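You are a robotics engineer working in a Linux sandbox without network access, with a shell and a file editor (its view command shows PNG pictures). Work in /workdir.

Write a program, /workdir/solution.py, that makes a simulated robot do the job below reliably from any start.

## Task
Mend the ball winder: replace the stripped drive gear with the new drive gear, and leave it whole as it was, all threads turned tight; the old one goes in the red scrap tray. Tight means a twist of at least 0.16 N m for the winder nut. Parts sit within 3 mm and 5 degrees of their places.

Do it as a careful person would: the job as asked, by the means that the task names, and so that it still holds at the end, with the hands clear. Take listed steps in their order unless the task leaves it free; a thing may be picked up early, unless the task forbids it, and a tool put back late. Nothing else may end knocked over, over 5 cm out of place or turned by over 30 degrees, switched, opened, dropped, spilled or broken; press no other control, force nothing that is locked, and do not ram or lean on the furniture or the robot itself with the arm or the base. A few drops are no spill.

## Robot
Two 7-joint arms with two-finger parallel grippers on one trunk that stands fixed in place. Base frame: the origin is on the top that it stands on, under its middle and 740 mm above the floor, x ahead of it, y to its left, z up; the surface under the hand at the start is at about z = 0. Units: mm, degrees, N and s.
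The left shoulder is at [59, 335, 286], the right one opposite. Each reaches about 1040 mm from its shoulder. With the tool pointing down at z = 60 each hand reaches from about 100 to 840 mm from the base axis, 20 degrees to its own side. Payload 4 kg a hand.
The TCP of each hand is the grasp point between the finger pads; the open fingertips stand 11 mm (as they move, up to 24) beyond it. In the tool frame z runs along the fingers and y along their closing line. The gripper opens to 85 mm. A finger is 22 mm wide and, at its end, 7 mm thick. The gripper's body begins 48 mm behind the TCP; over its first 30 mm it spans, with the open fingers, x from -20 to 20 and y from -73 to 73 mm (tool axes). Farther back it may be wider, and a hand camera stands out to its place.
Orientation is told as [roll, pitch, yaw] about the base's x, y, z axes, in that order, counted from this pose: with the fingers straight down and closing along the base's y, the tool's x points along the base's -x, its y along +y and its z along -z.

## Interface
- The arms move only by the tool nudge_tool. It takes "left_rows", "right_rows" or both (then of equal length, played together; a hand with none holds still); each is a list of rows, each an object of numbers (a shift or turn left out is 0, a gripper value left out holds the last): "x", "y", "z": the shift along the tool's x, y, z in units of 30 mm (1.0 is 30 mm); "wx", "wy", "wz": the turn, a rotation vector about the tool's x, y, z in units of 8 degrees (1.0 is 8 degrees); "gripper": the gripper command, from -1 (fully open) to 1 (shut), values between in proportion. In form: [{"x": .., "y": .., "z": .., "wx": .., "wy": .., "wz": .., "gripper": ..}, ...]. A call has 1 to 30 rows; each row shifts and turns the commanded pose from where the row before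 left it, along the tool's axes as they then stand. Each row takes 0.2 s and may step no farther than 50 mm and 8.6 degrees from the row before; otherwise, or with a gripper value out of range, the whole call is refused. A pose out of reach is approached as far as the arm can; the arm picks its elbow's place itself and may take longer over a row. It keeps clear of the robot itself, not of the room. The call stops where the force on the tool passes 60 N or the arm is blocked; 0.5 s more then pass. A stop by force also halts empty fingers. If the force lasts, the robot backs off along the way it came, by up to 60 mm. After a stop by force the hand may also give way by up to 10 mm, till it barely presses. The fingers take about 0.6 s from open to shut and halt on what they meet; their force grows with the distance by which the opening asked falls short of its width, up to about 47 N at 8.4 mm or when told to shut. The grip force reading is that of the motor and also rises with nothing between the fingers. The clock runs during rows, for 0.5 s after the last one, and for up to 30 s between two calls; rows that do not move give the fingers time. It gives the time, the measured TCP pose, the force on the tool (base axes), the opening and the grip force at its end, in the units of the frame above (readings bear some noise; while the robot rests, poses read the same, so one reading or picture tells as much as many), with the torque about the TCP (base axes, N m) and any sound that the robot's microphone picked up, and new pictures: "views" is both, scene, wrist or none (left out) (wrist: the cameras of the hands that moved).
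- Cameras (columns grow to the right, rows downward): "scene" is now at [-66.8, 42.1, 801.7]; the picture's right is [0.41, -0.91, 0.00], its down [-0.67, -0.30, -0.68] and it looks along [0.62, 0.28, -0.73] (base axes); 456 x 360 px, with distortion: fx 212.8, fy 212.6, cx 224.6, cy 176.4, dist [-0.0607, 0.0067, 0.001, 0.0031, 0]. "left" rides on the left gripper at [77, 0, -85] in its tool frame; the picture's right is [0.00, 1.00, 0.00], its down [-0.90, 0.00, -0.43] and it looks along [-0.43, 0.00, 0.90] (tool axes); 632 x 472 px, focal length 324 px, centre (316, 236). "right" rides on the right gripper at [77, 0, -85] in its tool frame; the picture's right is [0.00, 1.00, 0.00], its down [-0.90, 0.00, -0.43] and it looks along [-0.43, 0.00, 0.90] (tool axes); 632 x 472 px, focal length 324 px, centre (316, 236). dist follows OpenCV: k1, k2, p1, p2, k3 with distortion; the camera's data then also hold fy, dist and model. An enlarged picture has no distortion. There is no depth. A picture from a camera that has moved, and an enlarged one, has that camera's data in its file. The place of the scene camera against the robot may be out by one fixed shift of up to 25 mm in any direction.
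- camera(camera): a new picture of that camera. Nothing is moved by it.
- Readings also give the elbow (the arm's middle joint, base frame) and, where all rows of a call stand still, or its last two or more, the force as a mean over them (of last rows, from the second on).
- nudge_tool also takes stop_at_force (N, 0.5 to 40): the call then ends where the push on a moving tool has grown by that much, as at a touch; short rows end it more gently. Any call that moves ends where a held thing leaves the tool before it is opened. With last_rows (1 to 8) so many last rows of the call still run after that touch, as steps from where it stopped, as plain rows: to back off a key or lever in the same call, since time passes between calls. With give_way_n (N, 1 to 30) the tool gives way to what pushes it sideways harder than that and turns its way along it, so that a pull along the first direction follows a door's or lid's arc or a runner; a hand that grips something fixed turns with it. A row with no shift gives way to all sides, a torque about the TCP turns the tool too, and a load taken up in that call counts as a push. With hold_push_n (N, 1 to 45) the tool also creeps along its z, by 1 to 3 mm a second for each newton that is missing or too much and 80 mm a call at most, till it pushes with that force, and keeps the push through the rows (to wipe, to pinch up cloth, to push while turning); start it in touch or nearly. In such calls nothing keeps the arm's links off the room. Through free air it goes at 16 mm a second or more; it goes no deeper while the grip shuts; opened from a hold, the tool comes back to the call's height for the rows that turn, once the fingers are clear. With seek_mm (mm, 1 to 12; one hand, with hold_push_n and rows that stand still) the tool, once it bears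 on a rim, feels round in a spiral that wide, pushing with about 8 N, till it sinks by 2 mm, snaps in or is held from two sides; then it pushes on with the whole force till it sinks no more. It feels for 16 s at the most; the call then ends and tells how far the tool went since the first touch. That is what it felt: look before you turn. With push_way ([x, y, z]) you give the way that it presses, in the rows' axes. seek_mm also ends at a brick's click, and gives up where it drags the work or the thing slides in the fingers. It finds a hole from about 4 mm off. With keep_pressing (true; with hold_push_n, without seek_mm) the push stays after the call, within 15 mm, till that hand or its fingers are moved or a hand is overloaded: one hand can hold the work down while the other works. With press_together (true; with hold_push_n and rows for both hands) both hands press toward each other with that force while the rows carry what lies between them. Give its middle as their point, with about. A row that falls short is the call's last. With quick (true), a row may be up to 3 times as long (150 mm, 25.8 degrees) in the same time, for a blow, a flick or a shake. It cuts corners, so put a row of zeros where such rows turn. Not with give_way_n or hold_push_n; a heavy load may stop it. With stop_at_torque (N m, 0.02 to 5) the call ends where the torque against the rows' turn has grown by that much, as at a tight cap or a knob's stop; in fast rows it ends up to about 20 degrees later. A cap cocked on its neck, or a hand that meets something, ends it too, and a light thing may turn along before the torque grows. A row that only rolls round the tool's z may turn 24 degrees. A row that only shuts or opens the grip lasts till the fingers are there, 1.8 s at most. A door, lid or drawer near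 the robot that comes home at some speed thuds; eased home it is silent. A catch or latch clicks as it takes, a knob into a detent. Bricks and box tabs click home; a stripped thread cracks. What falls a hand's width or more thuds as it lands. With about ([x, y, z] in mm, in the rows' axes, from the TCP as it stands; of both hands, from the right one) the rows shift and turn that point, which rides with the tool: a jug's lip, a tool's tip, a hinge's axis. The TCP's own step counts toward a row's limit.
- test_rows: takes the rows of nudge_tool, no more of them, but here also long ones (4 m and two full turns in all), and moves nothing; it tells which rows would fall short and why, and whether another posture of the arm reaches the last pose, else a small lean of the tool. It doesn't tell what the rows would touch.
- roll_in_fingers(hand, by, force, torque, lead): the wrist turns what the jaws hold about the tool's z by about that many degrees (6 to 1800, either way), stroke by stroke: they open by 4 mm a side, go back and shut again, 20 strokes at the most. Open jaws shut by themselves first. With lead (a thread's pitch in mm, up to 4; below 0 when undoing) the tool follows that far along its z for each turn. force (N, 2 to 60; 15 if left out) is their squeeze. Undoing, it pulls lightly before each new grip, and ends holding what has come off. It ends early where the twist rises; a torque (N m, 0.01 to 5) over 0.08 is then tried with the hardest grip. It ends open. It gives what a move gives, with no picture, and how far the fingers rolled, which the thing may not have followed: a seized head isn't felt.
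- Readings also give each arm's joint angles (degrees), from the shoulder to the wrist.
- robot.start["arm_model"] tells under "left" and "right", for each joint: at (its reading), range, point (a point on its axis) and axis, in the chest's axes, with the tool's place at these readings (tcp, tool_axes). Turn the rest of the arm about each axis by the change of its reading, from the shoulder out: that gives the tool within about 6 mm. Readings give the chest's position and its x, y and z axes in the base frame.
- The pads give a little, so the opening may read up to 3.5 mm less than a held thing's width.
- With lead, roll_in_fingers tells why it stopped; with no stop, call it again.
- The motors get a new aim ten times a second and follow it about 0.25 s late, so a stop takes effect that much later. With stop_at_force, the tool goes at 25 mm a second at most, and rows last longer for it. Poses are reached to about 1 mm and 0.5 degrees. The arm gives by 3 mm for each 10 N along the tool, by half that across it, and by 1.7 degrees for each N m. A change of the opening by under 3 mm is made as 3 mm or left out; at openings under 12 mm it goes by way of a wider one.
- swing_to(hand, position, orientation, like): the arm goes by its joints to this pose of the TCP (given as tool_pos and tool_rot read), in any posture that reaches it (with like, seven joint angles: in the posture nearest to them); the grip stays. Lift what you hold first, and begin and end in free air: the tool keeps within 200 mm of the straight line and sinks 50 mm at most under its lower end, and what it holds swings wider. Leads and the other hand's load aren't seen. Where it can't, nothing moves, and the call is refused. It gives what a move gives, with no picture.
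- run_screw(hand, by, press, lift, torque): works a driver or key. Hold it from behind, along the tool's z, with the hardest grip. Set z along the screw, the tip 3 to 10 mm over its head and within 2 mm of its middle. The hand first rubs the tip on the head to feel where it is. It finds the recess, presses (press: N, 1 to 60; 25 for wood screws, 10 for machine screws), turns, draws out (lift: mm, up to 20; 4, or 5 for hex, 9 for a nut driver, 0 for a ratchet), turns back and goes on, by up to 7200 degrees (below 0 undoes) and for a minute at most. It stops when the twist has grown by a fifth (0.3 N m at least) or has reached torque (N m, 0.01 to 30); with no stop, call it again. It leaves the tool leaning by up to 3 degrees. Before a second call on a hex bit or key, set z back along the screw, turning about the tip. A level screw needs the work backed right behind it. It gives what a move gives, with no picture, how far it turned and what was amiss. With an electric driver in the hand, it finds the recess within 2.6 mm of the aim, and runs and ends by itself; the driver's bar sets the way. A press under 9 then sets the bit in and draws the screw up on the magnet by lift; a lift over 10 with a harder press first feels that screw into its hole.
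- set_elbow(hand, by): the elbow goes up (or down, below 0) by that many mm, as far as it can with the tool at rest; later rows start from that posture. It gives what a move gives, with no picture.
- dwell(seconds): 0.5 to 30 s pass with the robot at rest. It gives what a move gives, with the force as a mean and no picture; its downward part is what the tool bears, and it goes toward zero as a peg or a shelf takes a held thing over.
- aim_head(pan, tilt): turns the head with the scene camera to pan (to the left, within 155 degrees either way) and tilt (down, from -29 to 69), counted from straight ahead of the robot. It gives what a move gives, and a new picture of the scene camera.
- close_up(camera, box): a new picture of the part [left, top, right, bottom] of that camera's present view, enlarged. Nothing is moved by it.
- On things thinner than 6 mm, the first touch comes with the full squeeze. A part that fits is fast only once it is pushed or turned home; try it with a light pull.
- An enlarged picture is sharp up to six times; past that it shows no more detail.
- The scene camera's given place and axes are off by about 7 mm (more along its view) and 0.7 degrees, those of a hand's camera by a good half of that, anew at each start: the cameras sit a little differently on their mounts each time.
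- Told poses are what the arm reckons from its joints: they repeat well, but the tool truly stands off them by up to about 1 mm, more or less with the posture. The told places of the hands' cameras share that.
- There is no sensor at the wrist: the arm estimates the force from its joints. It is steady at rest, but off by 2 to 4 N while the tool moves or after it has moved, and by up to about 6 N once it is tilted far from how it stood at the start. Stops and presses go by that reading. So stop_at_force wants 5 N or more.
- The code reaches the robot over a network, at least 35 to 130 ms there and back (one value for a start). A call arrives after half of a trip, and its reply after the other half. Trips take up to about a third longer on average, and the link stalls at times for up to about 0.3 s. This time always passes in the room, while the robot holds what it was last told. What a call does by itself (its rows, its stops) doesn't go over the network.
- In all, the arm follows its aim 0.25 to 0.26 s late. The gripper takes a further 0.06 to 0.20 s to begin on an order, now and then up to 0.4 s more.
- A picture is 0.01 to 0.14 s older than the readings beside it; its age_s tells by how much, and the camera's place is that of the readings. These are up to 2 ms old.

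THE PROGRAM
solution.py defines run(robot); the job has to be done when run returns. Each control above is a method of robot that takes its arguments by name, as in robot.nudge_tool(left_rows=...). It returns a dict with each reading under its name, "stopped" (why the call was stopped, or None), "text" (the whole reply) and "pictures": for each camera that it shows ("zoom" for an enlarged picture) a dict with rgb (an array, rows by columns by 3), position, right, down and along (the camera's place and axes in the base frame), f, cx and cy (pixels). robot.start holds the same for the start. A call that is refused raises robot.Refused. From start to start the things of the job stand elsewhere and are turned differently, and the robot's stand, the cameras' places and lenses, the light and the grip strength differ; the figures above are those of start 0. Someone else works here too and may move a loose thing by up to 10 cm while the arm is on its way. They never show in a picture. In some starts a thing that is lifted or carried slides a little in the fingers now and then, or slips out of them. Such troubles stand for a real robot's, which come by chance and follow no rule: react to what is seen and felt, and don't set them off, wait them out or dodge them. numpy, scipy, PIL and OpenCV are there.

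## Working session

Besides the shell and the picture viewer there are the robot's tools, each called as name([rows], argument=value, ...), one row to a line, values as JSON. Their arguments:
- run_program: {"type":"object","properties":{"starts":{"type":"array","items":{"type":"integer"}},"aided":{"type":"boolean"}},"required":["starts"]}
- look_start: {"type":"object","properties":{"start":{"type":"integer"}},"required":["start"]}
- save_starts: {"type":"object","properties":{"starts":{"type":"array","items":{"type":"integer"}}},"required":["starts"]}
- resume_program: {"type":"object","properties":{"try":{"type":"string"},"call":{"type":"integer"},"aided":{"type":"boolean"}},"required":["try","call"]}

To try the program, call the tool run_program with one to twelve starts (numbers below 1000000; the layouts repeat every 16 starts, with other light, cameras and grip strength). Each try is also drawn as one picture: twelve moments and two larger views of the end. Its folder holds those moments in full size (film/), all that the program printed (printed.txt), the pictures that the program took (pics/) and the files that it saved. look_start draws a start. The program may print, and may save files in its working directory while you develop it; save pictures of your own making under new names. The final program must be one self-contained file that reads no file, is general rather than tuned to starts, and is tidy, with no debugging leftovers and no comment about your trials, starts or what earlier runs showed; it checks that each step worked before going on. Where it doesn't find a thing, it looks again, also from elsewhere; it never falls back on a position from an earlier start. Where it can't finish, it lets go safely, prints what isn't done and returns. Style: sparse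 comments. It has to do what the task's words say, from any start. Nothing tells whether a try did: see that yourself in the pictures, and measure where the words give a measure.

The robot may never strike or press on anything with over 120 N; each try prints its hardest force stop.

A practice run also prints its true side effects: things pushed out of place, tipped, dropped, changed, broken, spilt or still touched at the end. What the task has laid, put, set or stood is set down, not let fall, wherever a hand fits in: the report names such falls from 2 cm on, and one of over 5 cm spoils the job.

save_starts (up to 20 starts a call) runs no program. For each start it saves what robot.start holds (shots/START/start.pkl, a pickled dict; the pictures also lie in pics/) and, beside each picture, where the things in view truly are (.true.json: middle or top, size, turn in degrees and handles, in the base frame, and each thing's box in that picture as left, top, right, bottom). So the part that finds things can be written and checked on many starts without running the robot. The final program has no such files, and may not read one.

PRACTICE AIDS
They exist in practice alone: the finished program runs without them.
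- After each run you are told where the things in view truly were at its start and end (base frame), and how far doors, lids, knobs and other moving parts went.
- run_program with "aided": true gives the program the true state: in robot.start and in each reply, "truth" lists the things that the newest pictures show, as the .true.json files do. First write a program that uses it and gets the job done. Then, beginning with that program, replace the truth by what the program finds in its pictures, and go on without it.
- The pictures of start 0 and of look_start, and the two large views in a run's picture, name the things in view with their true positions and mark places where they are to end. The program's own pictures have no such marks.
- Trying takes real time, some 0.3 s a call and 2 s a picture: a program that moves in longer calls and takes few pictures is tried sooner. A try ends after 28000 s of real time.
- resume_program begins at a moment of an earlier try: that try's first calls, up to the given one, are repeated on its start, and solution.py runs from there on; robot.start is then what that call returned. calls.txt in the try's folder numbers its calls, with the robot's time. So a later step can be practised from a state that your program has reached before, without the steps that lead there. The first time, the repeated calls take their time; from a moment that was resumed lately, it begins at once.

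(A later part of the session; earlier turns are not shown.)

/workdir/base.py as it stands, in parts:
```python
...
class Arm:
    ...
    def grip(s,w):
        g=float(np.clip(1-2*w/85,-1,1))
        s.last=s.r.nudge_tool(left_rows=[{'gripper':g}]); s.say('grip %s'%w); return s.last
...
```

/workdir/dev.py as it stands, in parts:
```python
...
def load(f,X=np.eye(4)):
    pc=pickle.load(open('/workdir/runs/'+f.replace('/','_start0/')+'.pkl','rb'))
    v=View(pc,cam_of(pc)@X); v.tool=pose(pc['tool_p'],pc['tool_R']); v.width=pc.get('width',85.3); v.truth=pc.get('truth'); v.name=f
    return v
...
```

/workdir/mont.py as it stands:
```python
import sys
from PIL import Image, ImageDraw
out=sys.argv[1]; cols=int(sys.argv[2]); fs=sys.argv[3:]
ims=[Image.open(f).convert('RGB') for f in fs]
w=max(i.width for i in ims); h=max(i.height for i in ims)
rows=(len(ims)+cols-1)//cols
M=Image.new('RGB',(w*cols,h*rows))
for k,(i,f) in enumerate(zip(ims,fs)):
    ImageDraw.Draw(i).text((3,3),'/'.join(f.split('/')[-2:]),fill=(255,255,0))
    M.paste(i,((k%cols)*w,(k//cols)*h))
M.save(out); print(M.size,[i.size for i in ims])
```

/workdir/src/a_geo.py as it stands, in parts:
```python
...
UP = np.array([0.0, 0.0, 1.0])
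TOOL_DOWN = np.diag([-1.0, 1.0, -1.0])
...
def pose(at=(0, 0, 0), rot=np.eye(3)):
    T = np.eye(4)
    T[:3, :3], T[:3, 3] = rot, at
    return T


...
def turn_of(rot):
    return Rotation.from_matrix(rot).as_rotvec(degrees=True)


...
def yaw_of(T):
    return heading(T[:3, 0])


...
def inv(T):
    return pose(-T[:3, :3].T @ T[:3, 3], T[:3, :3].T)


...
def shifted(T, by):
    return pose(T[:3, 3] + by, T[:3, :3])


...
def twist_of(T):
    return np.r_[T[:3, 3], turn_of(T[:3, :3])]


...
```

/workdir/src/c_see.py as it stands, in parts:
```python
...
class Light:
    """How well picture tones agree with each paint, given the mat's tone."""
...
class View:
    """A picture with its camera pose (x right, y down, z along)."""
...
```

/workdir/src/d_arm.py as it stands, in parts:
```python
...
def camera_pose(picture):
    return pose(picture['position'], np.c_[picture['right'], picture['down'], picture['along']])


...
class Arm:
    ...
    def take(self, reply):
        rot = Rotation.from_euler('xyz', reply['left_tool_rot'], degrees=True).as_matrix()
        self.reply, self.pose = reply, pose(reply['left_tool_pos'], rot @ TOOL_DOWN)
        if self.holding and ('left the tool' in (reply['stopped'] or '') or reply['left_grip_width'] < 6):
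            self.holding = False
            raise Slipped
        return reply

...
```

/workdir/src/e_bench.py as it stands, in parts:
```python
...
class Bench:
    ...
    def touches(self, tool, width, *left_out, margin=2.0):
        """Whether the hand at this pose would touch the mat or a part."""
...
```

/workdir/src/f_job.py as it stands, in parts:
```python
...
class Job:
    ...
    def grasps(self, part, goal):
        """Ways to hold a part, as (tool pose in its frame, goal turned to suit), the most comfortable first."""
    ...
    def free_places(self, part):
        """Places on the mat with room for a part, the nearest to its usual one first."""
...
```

```bash
cd /workdir && cat runs/018_start0/printed.txt | cut -c1-220; cat runs/018_start0/calls.txt | cut -c1-140 | head -140
```

```text
   6.6 LOOK L1 [645.6  486.07 342.92] roll -0 slack 125 cpu 0.3
   6.6    find_winder True 0.58
   6.6    mat [-0.03  0.02  4.76]
   6.6    conv scrap tray False score 0.09 seen 140 paint 0.59 share 0.63 [-278.09   15.04    0.     -0.      0.     11.57]
   6.6    conv scrap tray False score 0.12 seen 114 paint 0.69 share 0.52 [-295.4    16.53    0.05    0.01    0.02  -12.3 ]
   6.6    conv scrap tray False score 0.08 seen 148 paint 0.52 share 0.71 [-276.49   33.07   -0.11   -0.03   -0.01   30.29]
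   6.6    search scrap tray False 
   6.6    conv new drive gear False score 0.16 seen 182 paint 0.79 share 0.78 [236.47 -31.72   0.06   0.01  -0.05 -51.58]
   6.6    conv new drive gear False score 0.32 seen 155 paint 0.88 share 0.69 [249.47 -35.6    0.6   -0.08   0.04 -47.15]
   6.6    conv new drive gear False score 0.06 seen 178 paint 0.67 share 0.85 [214.37 -19.4   -0.    -0.    -0.03 -43.89]
   6.6    search new drive gear False 
  12.3 LOOK L2 [ -0.39  78.05 210.46] roll 118 slack 139 cpu 1.8
  12.3    calibrate 2 [ 1.67  0.08 -0.37 -0.29  0.01 -0.2 ] [695.15 451.83   4.97   0.     0.    44.98]
  18.4 LOOK L3 [  1.94 103.04 195.95] roll -64 slack 170 cpu 2.0
  18.4    calibrate 3 [ 0.39  2.16 -6.04 -0.42 -0.04 -0.14] [692.3 452.6  10.5   0.    0.   44.9]
  23.7 LOOK L4 [-60.82   0.46 218.41] roll 38 slack 169 cpu 2.3
  23.7    calibrate 4 [ 0.4   2.39 -6.45 -0.42 -0.05 -0.14] [692.16 452.76  10.89   0.     0.    44.89]
  23.7    calibrate 4 [ 0.38  2.37 -6.46 -0.42 -0.05 -0.14] [692.17 452.76  10.89   0.     0.    44.89]
  23.7    mat [-0.04  0.02  4.74]
  23.7 LOOK L5 [-60.74   0.43 218.2 ] roll 37 slack 170 cpu 2.8
  23.7    winder True 0.62 1058 [ 0.2   0.04 -0.05  0.01  0.01 -0.01]
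  23.7    conv crank True score 0.75 seen 119 paint 0.84 share 0.81 [-29.74   0.02  54.62   0.08  -1.39   0.06]
  23.7    conv bobbin True score 0.68 seen 245 paint 0.91 share 1.00 [70.4  -0.03 53.83 -0.05 -0.07 89.72]
  23.7 FIND scrap tray
  27.3 LOOK L6 [165.1   96.36 271.58] roll -0 slack 39 cpu 3.5
  27.3    search scrap tray False 
  29.5 LOOK L7 [-34.87  89.77 278.25] roll 0 slack 162 cpu 3.7
  29.5    conv scrap tray False score 0.04 seen 70 paint 0.44 share 0.48 [-310.75   64.42    0.03   -0.     -0.01  -43.69]
  29.5    conv scrap tray False score 0.06 seen 73 paint 0.40 share 0.51 [-307.8    76.2     0.01   -0.     -0.     38.12]
  29.5    conv scrap tray False score 0.10 seen 109 paint 0.37 share 0.58 [-287.04   58.08    0.21    0.03    0.01   13.41]
  29.5    search scrap tray False 
  31.8 LOOK L8 [-257.46   98.6   277.29] roll -0 slack 309 cpu 3.9
  31.8    conv scrap tray True score 0.71 seen 318 paint 0.96 share 1.00 [-290.06   -0.1     0.7    -0.04    0.04   -0.02]
  31.8    search scrap tray True ERR [-0.19  1.6   0.59] yaw -0.1 tilt 0
  31.8 FIND new drive gear
  35.2 LOOK L9 [164.81  95.01 272.28] roll -0 slack 38 cpu 4.1
  35.2    conv new drive gear True score 0.67 seen 282 paint 0.92 share 1.00 [246.86 -34.18   0.67  -0.01   0.02 -42.58]
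  35.2    search new drive gear True ERR [-0.02  1.12  0.56] yaw 42.3 tilt 0
  35.2 TAKE_OFF bobbin
  35.2 PICK bobbin
  36.6    plan bobbin lean 25 rolls 1 -11 end [ 85. 150.   0.   0.   0.   0.]
  38.5 LOOK L10 [ 63.29   5.28 157.37] roll 1 slack 150 cpu 4.4
  38.5    winder True 0.69 1828 [ 0.29  0.27  0.05 -0.   -0.01 -0.02]
  38.5    conv bobbin True score 0.75 seen 1095 paint 0.87 share 1.00 [70.33  0.23 54.33  0.   -0.02 -0.01]
  38.5    measure bobbin True [70.33  0.23 54.33  0.   -0.02 -0.01] ERR [ 0.26  0.52 -0.28] yaw -0.1 tilt 0
  49.0 PARK bobbin
  52.4 LOOK L11 [ 77.64 154.75  77.77] roll -11 slack 212 cpu 4.7
  52.4    held bobbin True 0.67 change [-0.45  0.25 -0.66] [1.7  1.2  0.61] ERR [ 0.19  0.78 -0.51] yaw 0.2 tilt 1
  57.8    lower gap 0.4 F [-2.8, -0.5, 5.3] lateral [0.41 0.28]
  57.8    release width 36.8
  60.9 LOOK L12 [ 77.23 156.58 105.34] roll -12 slack 207 cpu 5.2
  60.9    conv bobbin True score 0.73 seen 1108 paint 0.88 share 1.00 [ 84.33 152.2    0.34   0.03  -0.01  -0.12]
  60.9    measure bobbin True [ 84.33 152.2    0.34   0.03  -0.01  -0.12] ERR [-0.29  0.41 -0.27] yaw -0.2 tilt 0
  60.9 TAKE_OFF nut
  63.8 LOOK L13 [-29.84   0.37 129.44] roll 36 slack 94 cpu 5.3
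  63.8    winder True 0.61 2012 [-0.38  0.15 -0.09  0.02 -0.01  0.04]
  63.8    conv nut True score 0.67 seen 379 paint 0.65 share 1.00 [-30.2    0.04  67.1    0.01  -0.16   0.11]
  63.8    nut height 0.20
  63.8 SPIN -22
 197.8 LOOK L14 [-31.94   0.85 129.48] roll 36 slack 94 cpu 5.8
 197.8    winder True 0.51 1886 [-0.66  0.24  0.1   0.01 -0.03 -0.  ]
 197.8    conv nut True score 0.65 seen 385 paint 0.66 share 1.00 [-30.59   0.36  73.26   0.05  -0.25   0.07]
 197.8    nut height 6.17
 197.8 PICK nut
 199.2    plan nut lean 0 rolls -9 -18 end [-35. 110.   0.   0.   0.   0.]
 202.1 LOOK L15 [-30.84   2.82 140.58] roll -9 slack 94 cpu 6.2
 202.1    winder True 0.60 2334 [-0.45  0.59  0.22 -0.03 -0.04  0.01]
 202.1    conv nut True score 0.81 seen 376 paint 0.29 share 1.00 [-30.54   0.79  73.46   0.19   0.23   0.08]
 202.1    measure nut True [-30.54   0.79  73.46   0.19   0.23   0.08] ERR [-0.16  1.25 -0.15] yaw 17.0 tilt 0
 210.6 PARK nut
 213.6 LOOK L16 [-35.37 112.09  47.55] roll -18 slack 174 cpu 6.5
 213.6    held nut True 0.57 change [ 0.05  0.31 -0.03] [1.04 0.77 1.69] ERR [-1.01  1.63 -1.7 ] yaw 17.0 tilt 1
 217.8    lower gap -1.2 F [-1.4, 0.8, 4.1] lateral [0.52 0.09]
 217.8    release width 28.1
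 221.2 LOOK L17 [-35.42 113.27  70.1 ] roll -18 slack 166 cpu 6.8
 221.2    conv nut True score 0.68 seen 374 paint 0.89 share 1.00 [-34.63 111.64  -0.05  -0.01  -0.01   0.15]
 221.2    measure nut True [-34.63 111.64  -0.05  -0.01  -0.01   0.15] ERR [-0.52  1.11 -0.65] yaw 17.0 tilt 0
 221.2 TAKE_OFF crank
 221.2 PICK crank
 222.7    plan crank lean 0 rolls 37 21 end [-50. 180.   0.   0.   0.   0.]
 225.4 LOOK L18 [-47.01   2.31 120.26] roll 37 slack 112 cpu 7.0
 225.4    winder True 0.64 1945 [-0.81  0.54 -0.07  0.   -0.03  0.01]
 225.4    conv crank True score 0.79 seen 540 paint 0.72 share 0.98 [-30.7    0.36  54.27  -1.1   -1.87  -0.02]
 225.4    measure crank True [-30.7    0.36  54.27  -1.1   -1.87  -0.02] ERR [-0.47  1.33 -0.57] yaw -0.1 tilt 2
 237.4 PARK crank
 241.0 LOOK L19 [-66.55 181.43  39.25] roll 21 slack 230 cpu 7.4
 241.0    held crank True 0.71 change [ 0.28 -0.17  0.24] [0.9  0.66 2.32] ERR [-2.28  0.49 -1.49] yaw 0.5 tilt 0
 245.3    lower gap -1.6 F [-1.4, 0.3, 2.5] lateral [-0.63  0.72]
 245.3    release width 29.9
 248.7 LOOK L20 [-68.04 182.61  69.52] roll 22 slack 223 cpu 7.7
 248.7    conv crank True score 0.84 seen 524 paint 0.81 share 1.00 [-51.59 182.24  -0.12   0.04   0.04   0.15]
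 248.7    measure crank True [-51.59 182.24  -0.12   0.04   0.04   0.15] ERR [-1.15  1.   -0.21] yaw 0.0 tilt 0
 248.7 TAKE_OFF bridge
 248.7 PICK bridge
Stopped: there is no way to take the bridge. Not done: take off the bridge; put the stripped gear in the tray; fit the new drive gear; fit the bridge; fit the crank; fit the nut; fit the bobbin.
1 1.0 s nudge_tool
2 6.6 s nudge_tool
3 6.7 s camera
4 12.3 s nudge_tool
5 12.4 s camera
6 18.4 s nudge_tool
7 18.4 s camera
8 23.7 s nudge_tool
9 23.8 s camera
10 24.4 s camera
11 27.3 s nudge_tool
12 27.4 s camera
13 29.5 s nudge_tool
14 29.5 s camera
15 31.8 s nudge_tool
16 31.8 s camera
17 35.2 s nudge_tool
18 35.2 s camera
19 36.6 s nudge_tool
20 38.5 s nudge_tool
21 38.6 s camera
22 38.6 s close_up
23 39.9 s nudge_tool
24 40.9 s nudge_tool
25 41.8 s nudge_tool
26 44.0 s nudge_tool
27 45.0 s nudge_tool
28 46.7 s nudge_tool
29 49.0 s nudge_tool
30 52.4 s nudge_tool
31 52.5 s camera
32 53.9 s nudge_tool
33 54.9 s nudge_tool
34 55.8 s nudge_tool
35 57.8 s nudge_tool
36 58.8 s nudge_tool
37 59.8 s nudge_tool
38 60.9 s nudge_tool
39 61.0 s camera
40 61.1 s close_up
41 63.8 s nudge_tool
42 63.9 s camera
43 64.0 s close_up
44 65.4 s nudge_tool
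45 66.4 s nudge_tool
46 68.6 s nudge_tool
47 71.7 s nudge_tool
48 72.7 s nudge_tool
49 73.7 s nudge_tool
50 82.2 s nudge_tool
51 83.2 s nudge_tool
52 84.1 s nudge_tool
53 85.1 s nudge_tool
54 93.9 s nudge_tool
55 94.8 s nudge_tool
56 95.8 s nudge_tool
57 96.8 s nudge_tool
58 105.4 s nudge_tool
59 106.4 s nudge_tool
60 107.3 s nudge_tool
61 108.3 s nudge_tool
62 117.2 s nudge_tool
63 118.2 s nudge_tool
64 126.9 s nudge_tool
65 127.9 s nudge_tool
66 128.9 s nudge_tool
67 137.9 s nudge_tool
68 138.9 s nudge_tool
69 139.9 s nudge_tool
70 140.9 s nudge_tool
71 149.9 s nudge_tool
72 150.9 s nudge_tool
73 151.9 s nudge_tool
74 152.8 s nudge_tool
75 161.7 s nudge_tool
76 170.5 s nudge_tool
77 171.4 s nudge_tool
78 172.6 s nudge_tool
79 181.3 s nudge_tool
80 182.3 s nudge_tool
81 183.3 s nudge_tool
82 184.3 s nudge_tool
83 193.3 s nudge_tool
84 195.5 s nudge_tool
85 196.8 s nudge_tool
86 197.8 s nudge_tool
87 197.9 s camera
88 198.0 s close_up
89 199.2 s nudge_tool
90 202.1 s nudge_tool
91 202.2 s camera
92 202.3 s close_up
93 203.6 s nudge_tool
94 204.6 s nudge_tool
95 206.9 s nudge_tool
96 207.9 s nudge_tool
97 209.4 s nudge_tool
98 210.6 s nudge_tool
99 213.6 s nudge_tool
100 213.7 s camera
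101 214.9 s nudge_tool
102 215.9 s nudge_tool
103 217.8 s nudge_tool
104 219.0 s nudge_tool
105 220.0 s nudge_tool
106 221.2 s nudge_tool
107 221.2 s camera
108 221.3 s close_up
109 222.7 s nudge_tool
110 225.4 s nudge_tool
111 225.4 s camera
112 225.5 s close_up
113 226.8 s nudge_tool
114 227.8 s nudge_tool
115 228.8 s nudge_tool
116 231.1 s nudge_tool
117 232.1 s nudge_tool
118 233.1 s nudge_tool
119 234.1 s nudge_tool
120 235.2 s nudge_tool
121 237.4 s nudge_tool
122 241.0 s nudge_tool
123 241.0 s camera
124 242.4 s nudge_tool
125 243.4 s nudge_tool
126 245.3 s nudge_tool
127 246.5 s nudge_tool
128 247.5 s nudge_tool
129 248.7 s nudge_tool
130 248.7 s camera
131 248.8 s close_up
132 249.9 s nudge_tool
133 252.3 s nudge_tool
```

View /workdir/runs/018_start0/film.png

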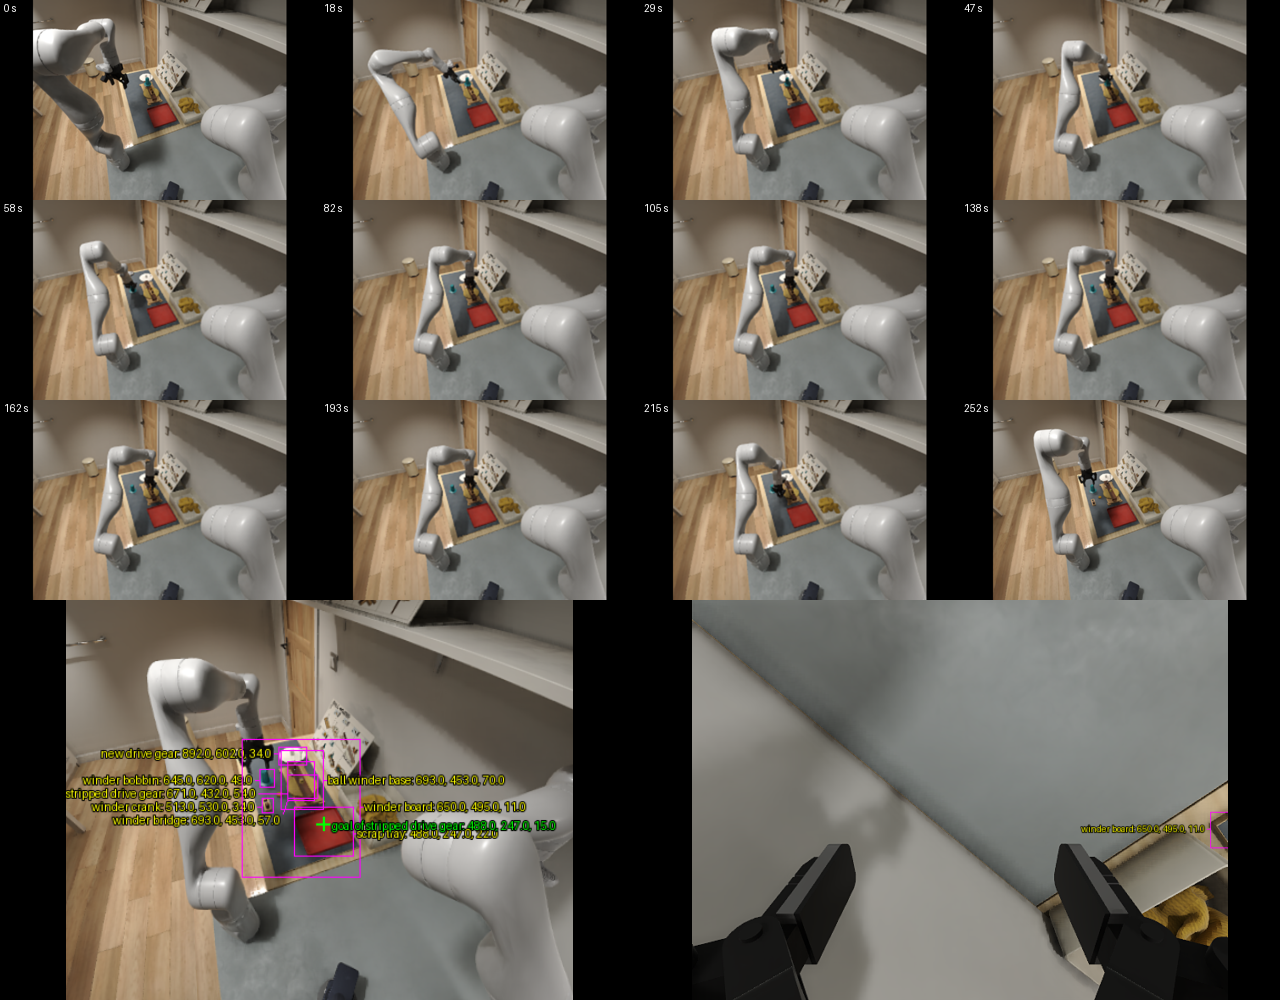

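```bash
cd /workdir && cat >> dev.py <<'E'

class FakeRobot:
    def __init__(s,start=0): s.start=pickle.load(open('/workdir/shots/%d/start.pkl'%start,'rb'))
def restore(run,n,start=0):
    d=pickle.load(open(glob.glob('/workdir/runs/%03d_*/L%03d.pkl'%(run,n))[0] if isinstance(run,int) else '/workdir/runs/%s/L%03d.pkl'%(run,n),'rb'))
    j=Job(FakeRobot(start)); b=j.bench; j.arm.take(d['reply'])
    for p in b.parts: p.T,p.mounted,p.seat=d['parts'][p.name]
    b.home,b.correction,b.light=d['home'],d['correction'],Light(*d['light'])
    b.held=next((p for p in b.parts if p.name==d['held']),None); b.grip=d['grip']
    views=[View(v,v['camera']) for v in d['views']]
    j.arm.pose=views[0].camera@inv(b.correction)@inv(j.arm.mount)
    j.W=lambda T:twist_of(inv(b.home)@T)
    return j,b,views
E
cat > /tmp/t.py <<'E'
exec(open('/workdir/dev.py').read())
j,b,v=restore(18,20)
part=b.bridge
goals=list(islice(j.free_places(part),12)); print([j.W(g)[:2] for g in goals])
for g in goals[:2]:
    gs=j.grasps(part,g); print(len(gs))
    for hold,end in gs[:6]:
        print(twist_of(hold),[b.touches(shifted(T@hold,UP*up),58,part) for T in (part.T,end) for up in (0,25)])
E
python3 /tmp/t.py; python3 mont.py /tmp/m.png 2 runs/018_start0/L011.jpg runs/018_start0/L016.jpg runs/018_start0/L019.jpg runs/018_start0/L008.jpg
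```

```text
[]
(1264, 944) [(632, 472), (632, 472), (632, 472), (632, 472)]
```

View /tmp/m.png

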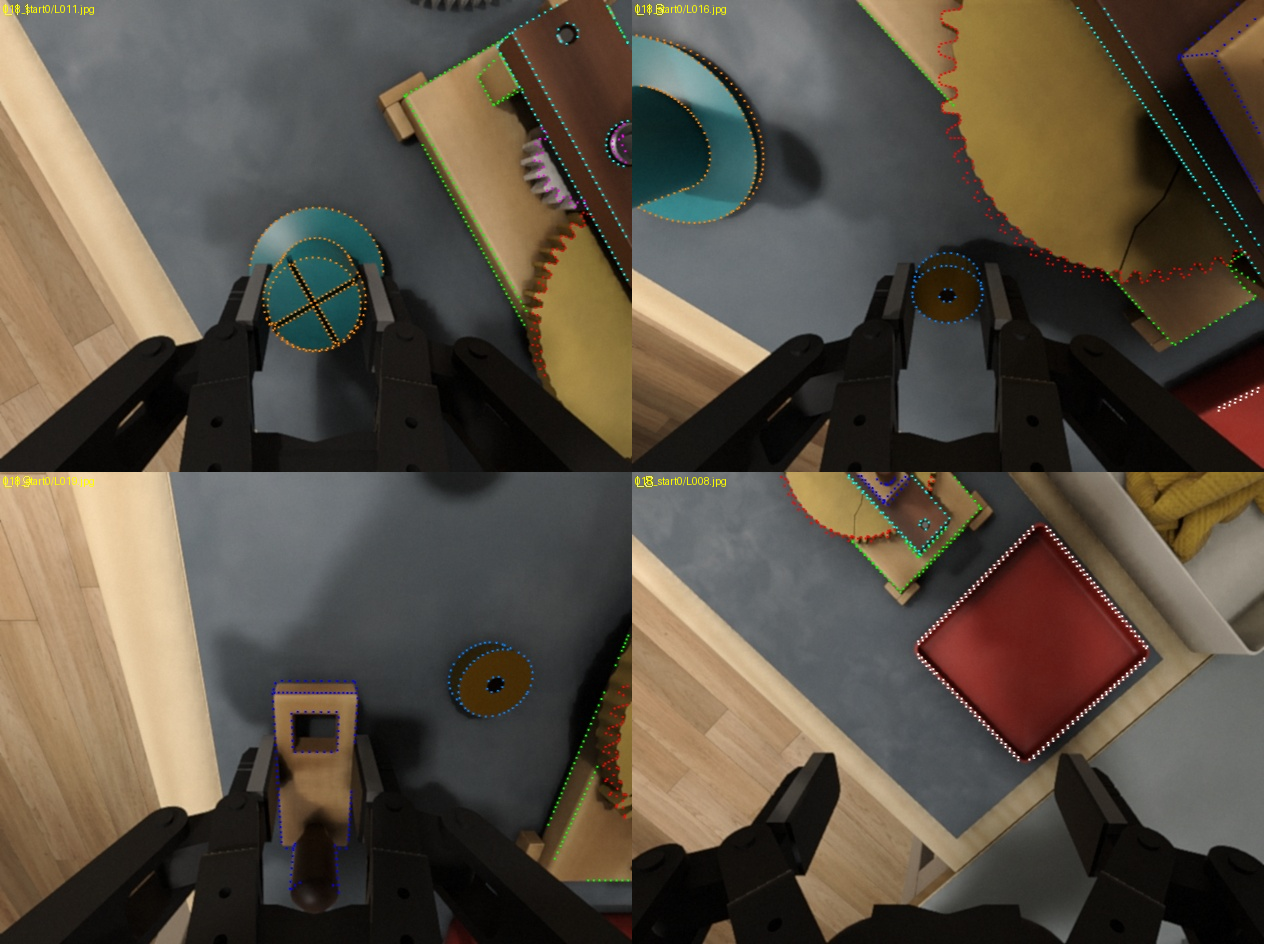

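```bash
cd /workdir && cat > /tmp/t.py <<'E'
exec(open('/workdir/dev.py').read())
for n in (10,11,12,15,16,17,18,19,20):
    j,b,v=restore(18,n)
    r=j.arm.reply
    rot = Rotation.from_euler('xyz', r['left_tool_rot'], degrees=True).as_matrix()
    P=pose(r['left_tool_pos'],rot@TOOL_DOWN)
    print(n,twist_of(inv(P)@j.arm.pose),r['left_grip_width'],r['left_ft_force'],b.grip[:3,3] if b.held else '')
print(r['truth'])
print(r['text'])
E
python3 /tmp/t.py
```

```text
10 [-1.33 -1.47 -0.47 -0.05 -0.11  0.03] 53.1 [-0.7, 0.1, 2.1] 
11 [-1.15 -1.23 -0.28 -0.01 -0.09  0.06] 36.8 [-2.9, -0.4, 0.2] [-20.65  -0.07  60.86]
12 [-1.58 -1.03 -0.43  0.   -0.1  -0.  ] 53.1 [-2.9, -0.5, 2.9] 
15 [-1.97 -0.8  -0.07 -0.   -0.08  0.07] 43.2 [-0.5, -0.2, 2.8] 
16 [-2.1  -0.92  0.05  0.06 -0.03  0.06] 28.1 [-2.8, 0.3, 2.7] [ 0.06  0.01 26.95]
17 [-1.87 -0.82  0.03 -0.   -0.13  0.02] 43.5 [-3.1, 1.0, 2.0] 
18 [-1.52 -1.55  0.04  0.1  -0.11  0.04] 46.7 [-2.0, -0.4, 1.9] 
19 [-1.35 -1.66 -0.44  0.   -0.08  0.02] 29.9 [-2.0, -1.2, 2.2] [14.72  0.01 25.66]
20 [-1.48 -1.38 -0.29  0.04 -0.11  0.07] 46.1 [-1.3, 0.5, 3.7] 
[{'name': 'new drive gear', 'centre': [892.0, 602.0, 34.0], 'size': [150.0, 150.0, 46.0], 'yaw': 140.0, 'tilt': 0, 'foot_top_z': [11.0, 57.0]}, {'name': 'winder bridge', 'centre': [693.0, 453.0, 57.0], 'size': [276.0, 42.0, 12.0], 'yaw': -135.0, 'tilt': 0, 'foot_top_z': [51.0, 63.0]}, {'name': 'winder crank', 'centre': [513.0, 530.0, 34.0], 'size': [76.0, 30.0, 46.0], 'yaw': -135.0, 'tilt': 0, 'foot_top_z': [11.0, 57.0]}, {'name': 'winder bobbin', 'centre': [645.0, 620.0, 49.0], 'size': [72.0, 72.0, 75.0], 'yaw': -135.0, 'tilt': 0, 'foot_top_z': [11.0, 86.0]}, {'name': 'winder nut', 'centre': [590.0, 507.0, 19.0], 'size': [28.0, 28.0, 15.0], 'yaw': -62.0, 'tilt': 0, 'foot_top_z':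 [11.0, 26.0]}, {'name': 'stripped drive gear', 'centre': [671.0, 432.0, 54.0], 'size': [150.0, 150.0, 46.0], 'yaw': -135.0, 'tilt': 0, 'foot_top_z': [31.0, 77.0]}, {'name': 'red scrap tray', 'top': [488.0, 247.0, 15.0], 'size': [180.0, 180.0], 'yaw': 45.0}, {'name': 'winder board', 'centre': [650.0, 495.0, 11.0], 'size': [820.0, 340.0, 21.0], 'yaw': -135.0, 'tilt': 0, 'foot_top_z': [0.0, 21.0]}, {'name': 'ball winder base', 'centre': [693.0, 453.0, 70.0], 'size': [290.0, 120.0, 117.0], 'yaw': -135.0, 'tilt': 0, 'foot_top_z': [11.0, 128.0]}, {'name': 'scrap tray', 'centre': [488.0, 247.0, 22.0], 'size': [190.0, 190.0, 22.0], 'yaw': -135.0, 'tilt': 0, 'foot_top_z': [11.0, 33.0]}]
time: 248.7
left_tool_pos: [517.1, 534.2, 80.1]
left_tool_rot: [-0.5, -0.4, -134.7]
left_ft_force: [-1.3, 0.5, 3.7]
left_ft_torque: [0.13, -0.2, 0.02]
left_grip_width: 46.1
left_grip_force: 0.0
left_joint angles: [-25.8, 40.8, -2.8, 92.3, 2.9, 47.5, -23.6]
left_elbow: [305.0, 455.0, 604.1]
right_tool_pos: [364.1, -257.5, 244.1]
right_tool_rot: [0.0, -0.1, 0.1]
right_ft_force: [-1.2, 0.2, 0.5]
right_ft_torque: [-0.11, -0.2, -0.04]
right_grip_width: 85.3
right_grip_force: 0.1
right_joint angles: [-105.9, -41.9, -74.5, 112.3, -40.5, 83.2, -137.8]
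right_elbow: [129.0, -52.1, 595.0]
left joints allow a turn about the tool's z of: [240.0, -200.0]
chest position: [0.0, 0.1, 285.8]
chest axes: [[1.0, 0.0, 0.0], [0.0, 1.0, 0.0], [0.0, 0.0, 1.0]]
head pan, tilt: [24.3, 47.0]
```

```bash
cd /workdir && cat > /tmp/t.py <<'E'
exec(open('/workdir/dev.py').read())
rows=[]
def tool(r,side='left'): return pose(r[side+'_tool_pos'],Rotation.from_euler('xyz', r[side+'_tool_rot'], degrees=True).as_matrix()@TOOL_DOWN)
for n in range(1,21):
    j,b,v=restore(18,n)
    P=tool(j.arm.reply); C=v[0].camera@inv(b.correction)
    rows.append((P,C))
s=FakeRobot(0).start; rows.append((tool(s),camera_pose(s['pictures']['left'])))
for P,C in rows:
    M=inv(P)@C; print(P[:3,3],'%5.0f'%yaw_of(P),M[:3,3],P[:3,:3]@(M[:3,3]-[77,0,-85]),turn_of((inv(rows[-1][0])@rows[-1][1])[:3,:3].T@M[:3,:3]))
A=np.concatenate([np.c_[P[:3,:3],np.eye(3)] for P,C in rows]); y=np.concatenate([C[:3,3]-P[:3,3] for P,C in rows])
x=np.linalg.lstsq(A,y,rcond=None)[0]; print(x,(A@x-y).reshape(-1,3).std(0))
for k in range(16):
    s=FakeRobot(k).start
    print(k,[(inv(tool(s,h))@camera_pose(s['pictures'][h]))[:3,3] for h in ('left','right')],s['left_tool_pos'],s['left_tool_rot'],s['arm_model']['left']['tcp'])
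E
python3 /tmp/t.py
```

```text
[647.5 485.4 342.9]    14 [ 76.32  -0.51 -85.4 ] [-0.88  0.31  0.14] [-0.07 -0.02 -0.04]
[642.2 509.9 213.9]   135 [ 77.24  -0.34 -85.64] [-0.58  0.11  0.47] [-0.   -0.03  0.  ]
[624.5 525.  201.4]   -45 [ 76.49   0.2  -85.22] [-0.53  0.24 -0.12] [-0.04  0.1  -0.01]
[650.7 409.9 229. ]    45 [ 76.79  -0.65 -85.07] [-0.61  0.3  -0.01] [-0.11 -0.03  0.07]
[650.7 409.9 229. ]    45 [ 76.92  -0.86 -85.23] [-0.71  0.5   0.19] [-0.1  -0.01  0.1 ]
[742.9 637.3 282.6]    24 [ 76.45  -0.3  -85.22] [-0.66  0.03  0.01] [-0.08 -0.01  0.04]
[606.  491.  289.6]    16 [ 76.25  -0.54 -84.75] [-0.78  0.33 -0.43] [-0.09 -0.06  0.02]
[442.  340.  288.2]     1 [ 76.25  -0.38 -85.17] [-0.77  0.37 -0.03] [-0.14  0.03  0.05]
[743.9 635.9 283.6]    24 [ 76.16  -0.58 -85.02] [-0.96  0.21 -0.28] [-0.05 -0.04  0.02]
[735.  500.1 168.4]    14 [ 76.64  -0.9  -85.22] [-0.63  0.77  0.05] [-0.11  0.03  0.05]
[639.4 616.3  88.9]    15 [ 76.77  -0.56 -85.07] [-0.37  0.49 -0.04] [-0.09 -0.02  0.06]
[638.2 617.6 116.5]    14 [ 76.37  -0.43 -85.18] [-0.74  0.26 -0.09] [-0.1  -0.   -0.01]
[673.6 432.  140.5]    45 [ 75.89  -1.23 -84.63] [-1.65  0.08 -0.37] [-0.07 -0.1  -0.04]
[670.8 431.  140.2]    45 [ 76.5   -0.46 -84.93] [-0.68 -0.03 -0.06] [-0.1  -0.08 -0.  ]
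[670.3 432.2 151.4]     0 [ 75.95  -0.11 -84.87] [-1.05  0.11 -0.13] [-0.08 -0.03  0.07]
[590.1 506.3  58.5]    -0 [ 75.75  -0.15 -84.8 ] [-1.25  0.15 -0.2 ] [-0.03 -0.08  0.03]
[589.  507.2  81. ]    -0 [ 76.12  -0.2  -84.7 ] [-0.89  0.2  -0.29] [-0.13 -0.    0.02]
[659.4 421.2 131.2]    45 [ 76.44  -0.75 -84.71] [-0.93  0.13 -0.3 ] [-0.11 -0.11 -0.  ]
[519.1 534.1  49.7]    45 [ 76.57  -1.03 -85.24] [-1.03  0.43  0.23] [-0.08 -0.01  0.02]
[517.1 534.2  80.1]    45 [ 76.48  -0.62 -85.03] [-0.8   0.07  0.04] [-0.11 -0.07  0.05]
[353.7 472.  360.3]   180 [ 77.8   0.6 -84.9] [-0.8  0.6 -0.1] [-0. -0. -0.]
[ 76.81   0.1  -84.05  -0.91   0.38   0.88] [0.21 0.17 0.19]
0 [array([ 77.8,   0.6, -84.9]), array([ 76.35,  -0.07, -84.23])] [353.7, 472.0, 360.3] [0.0, 0.0, 0.0] [353.6, 472.1, 74.4]
1 [array([ 77.5,   0.9, -85. ]), array([ 76.3 ,  -0.27, -83.9 ])] [436.2, 580.0, 291.2] [0.0, 0.0, 0.0] [436.1, 580.2, 5.5]
2 [array([ 76.4,   0.9, -83.9]), array([ 76.45,  -0.61, -84.33])] [424.9, 463.7, 323.8] [0.0, 0.0, 0.0] [425.1, 463.7, 37.8]
3 [array([ 75.8,  -0.3, -85.2]), array([ 77.8 ,   0.29, -84.  ])] [351.3, 519.4, 348.0] [0.0, 0.0, 0.0] [351.4, 519.4, 62.2]
4 [array([ 77.35,  -0.7 , -85.04]), array([ 76.35,   0.63, -84.23])] [425.5, 482.7, 316.6] [0.0, -0.1, 0.0] [425.5, 482.7, 30.9]
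5 [array([ 77.3,   0.4, -84.7]), array([ 76.45,  -0.17, -84.43])] [404.5, 609.0, 289.6] [0.0, 0.0, 0.0] [404.5, 609.0, 3.8]
6 [array([ 77.4 ,   0.44, -85.  ]), array([ 76.35,  -0.27, -84.43])] [410.1, 528.5, 270.8] [0.0, 0.0, 0.1] [410.0, 528.5, -14.8]
7 [array([ 77.4,   0.2, -84.8]), array([ 76.45,  -0.4 , -84.33])] [446.1, 640.4, 284.4] [0.0, 0.0, 0.0] [446.1, 640.3, -1.4]
8 [array([ 77.4 ,  -0.14, -84.77]), array([ 76.45,   0.13, -84.03])] [430.5, 475.8, 329.9] [0.0, -0.2, -0.1] [430.4, 476.0, 44.1]
9 [array([ 77.05,   0.9 , -85.13]), array([ 76.75,  -0.7 , -83.63])] [430.3, 456.3, 347.5] [0.0, -0.1, 0.0] [430.3, 456.3, 61.7]
10 [array([ 76.05,  -0.3 , -85.03]), array([ 77.62,  -0.1 , -84.58])] [433.4, 450.4, 262.7] [0.0, -0.1, 0.0] [433.3, 450.4, -23.1]
11 [array([ 76.1 ,  -0.55, -84.8 ]), array([ 78.15,   0.3 , -83.94])] [385.0, 464.0, 318.9] [-0.1, 0.0, 0.0] [385.1, 463.9, 33.0]
12 [array([ 77.5 ,   0.06, -84.7 ]), array([ 76.2,   0. , -84.1])] [411.0, 629.5, 304.8] [0.0, 0.0, -0.1] [411.1, 629.5, 19.0]
13 [array([ 76.1,   0.2, -85.1]), array([ 77.35,   0.04, -84.34])] [429.8, 601.2, 319.2] [0.0, 0.0, 0.0] [429.8, 601.2, 33.6]
14 [array([ 76.9,  -0.7, -84.7]), array([ 76.75,   0.78, -83.93])] [389.9, 474.3, 334.7] [0.0, 0.0, 0.0] [389.9, 474.4, 48.9]
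15 [array([ 76.3 ,   0.72, -84.7 ]), array([ 77.05,  -0.5 , -83.93])] [440.1, 540.5, 325.3] [-0.1, 0.0, -0.1] [440.3, 540.6, 39.3]
```

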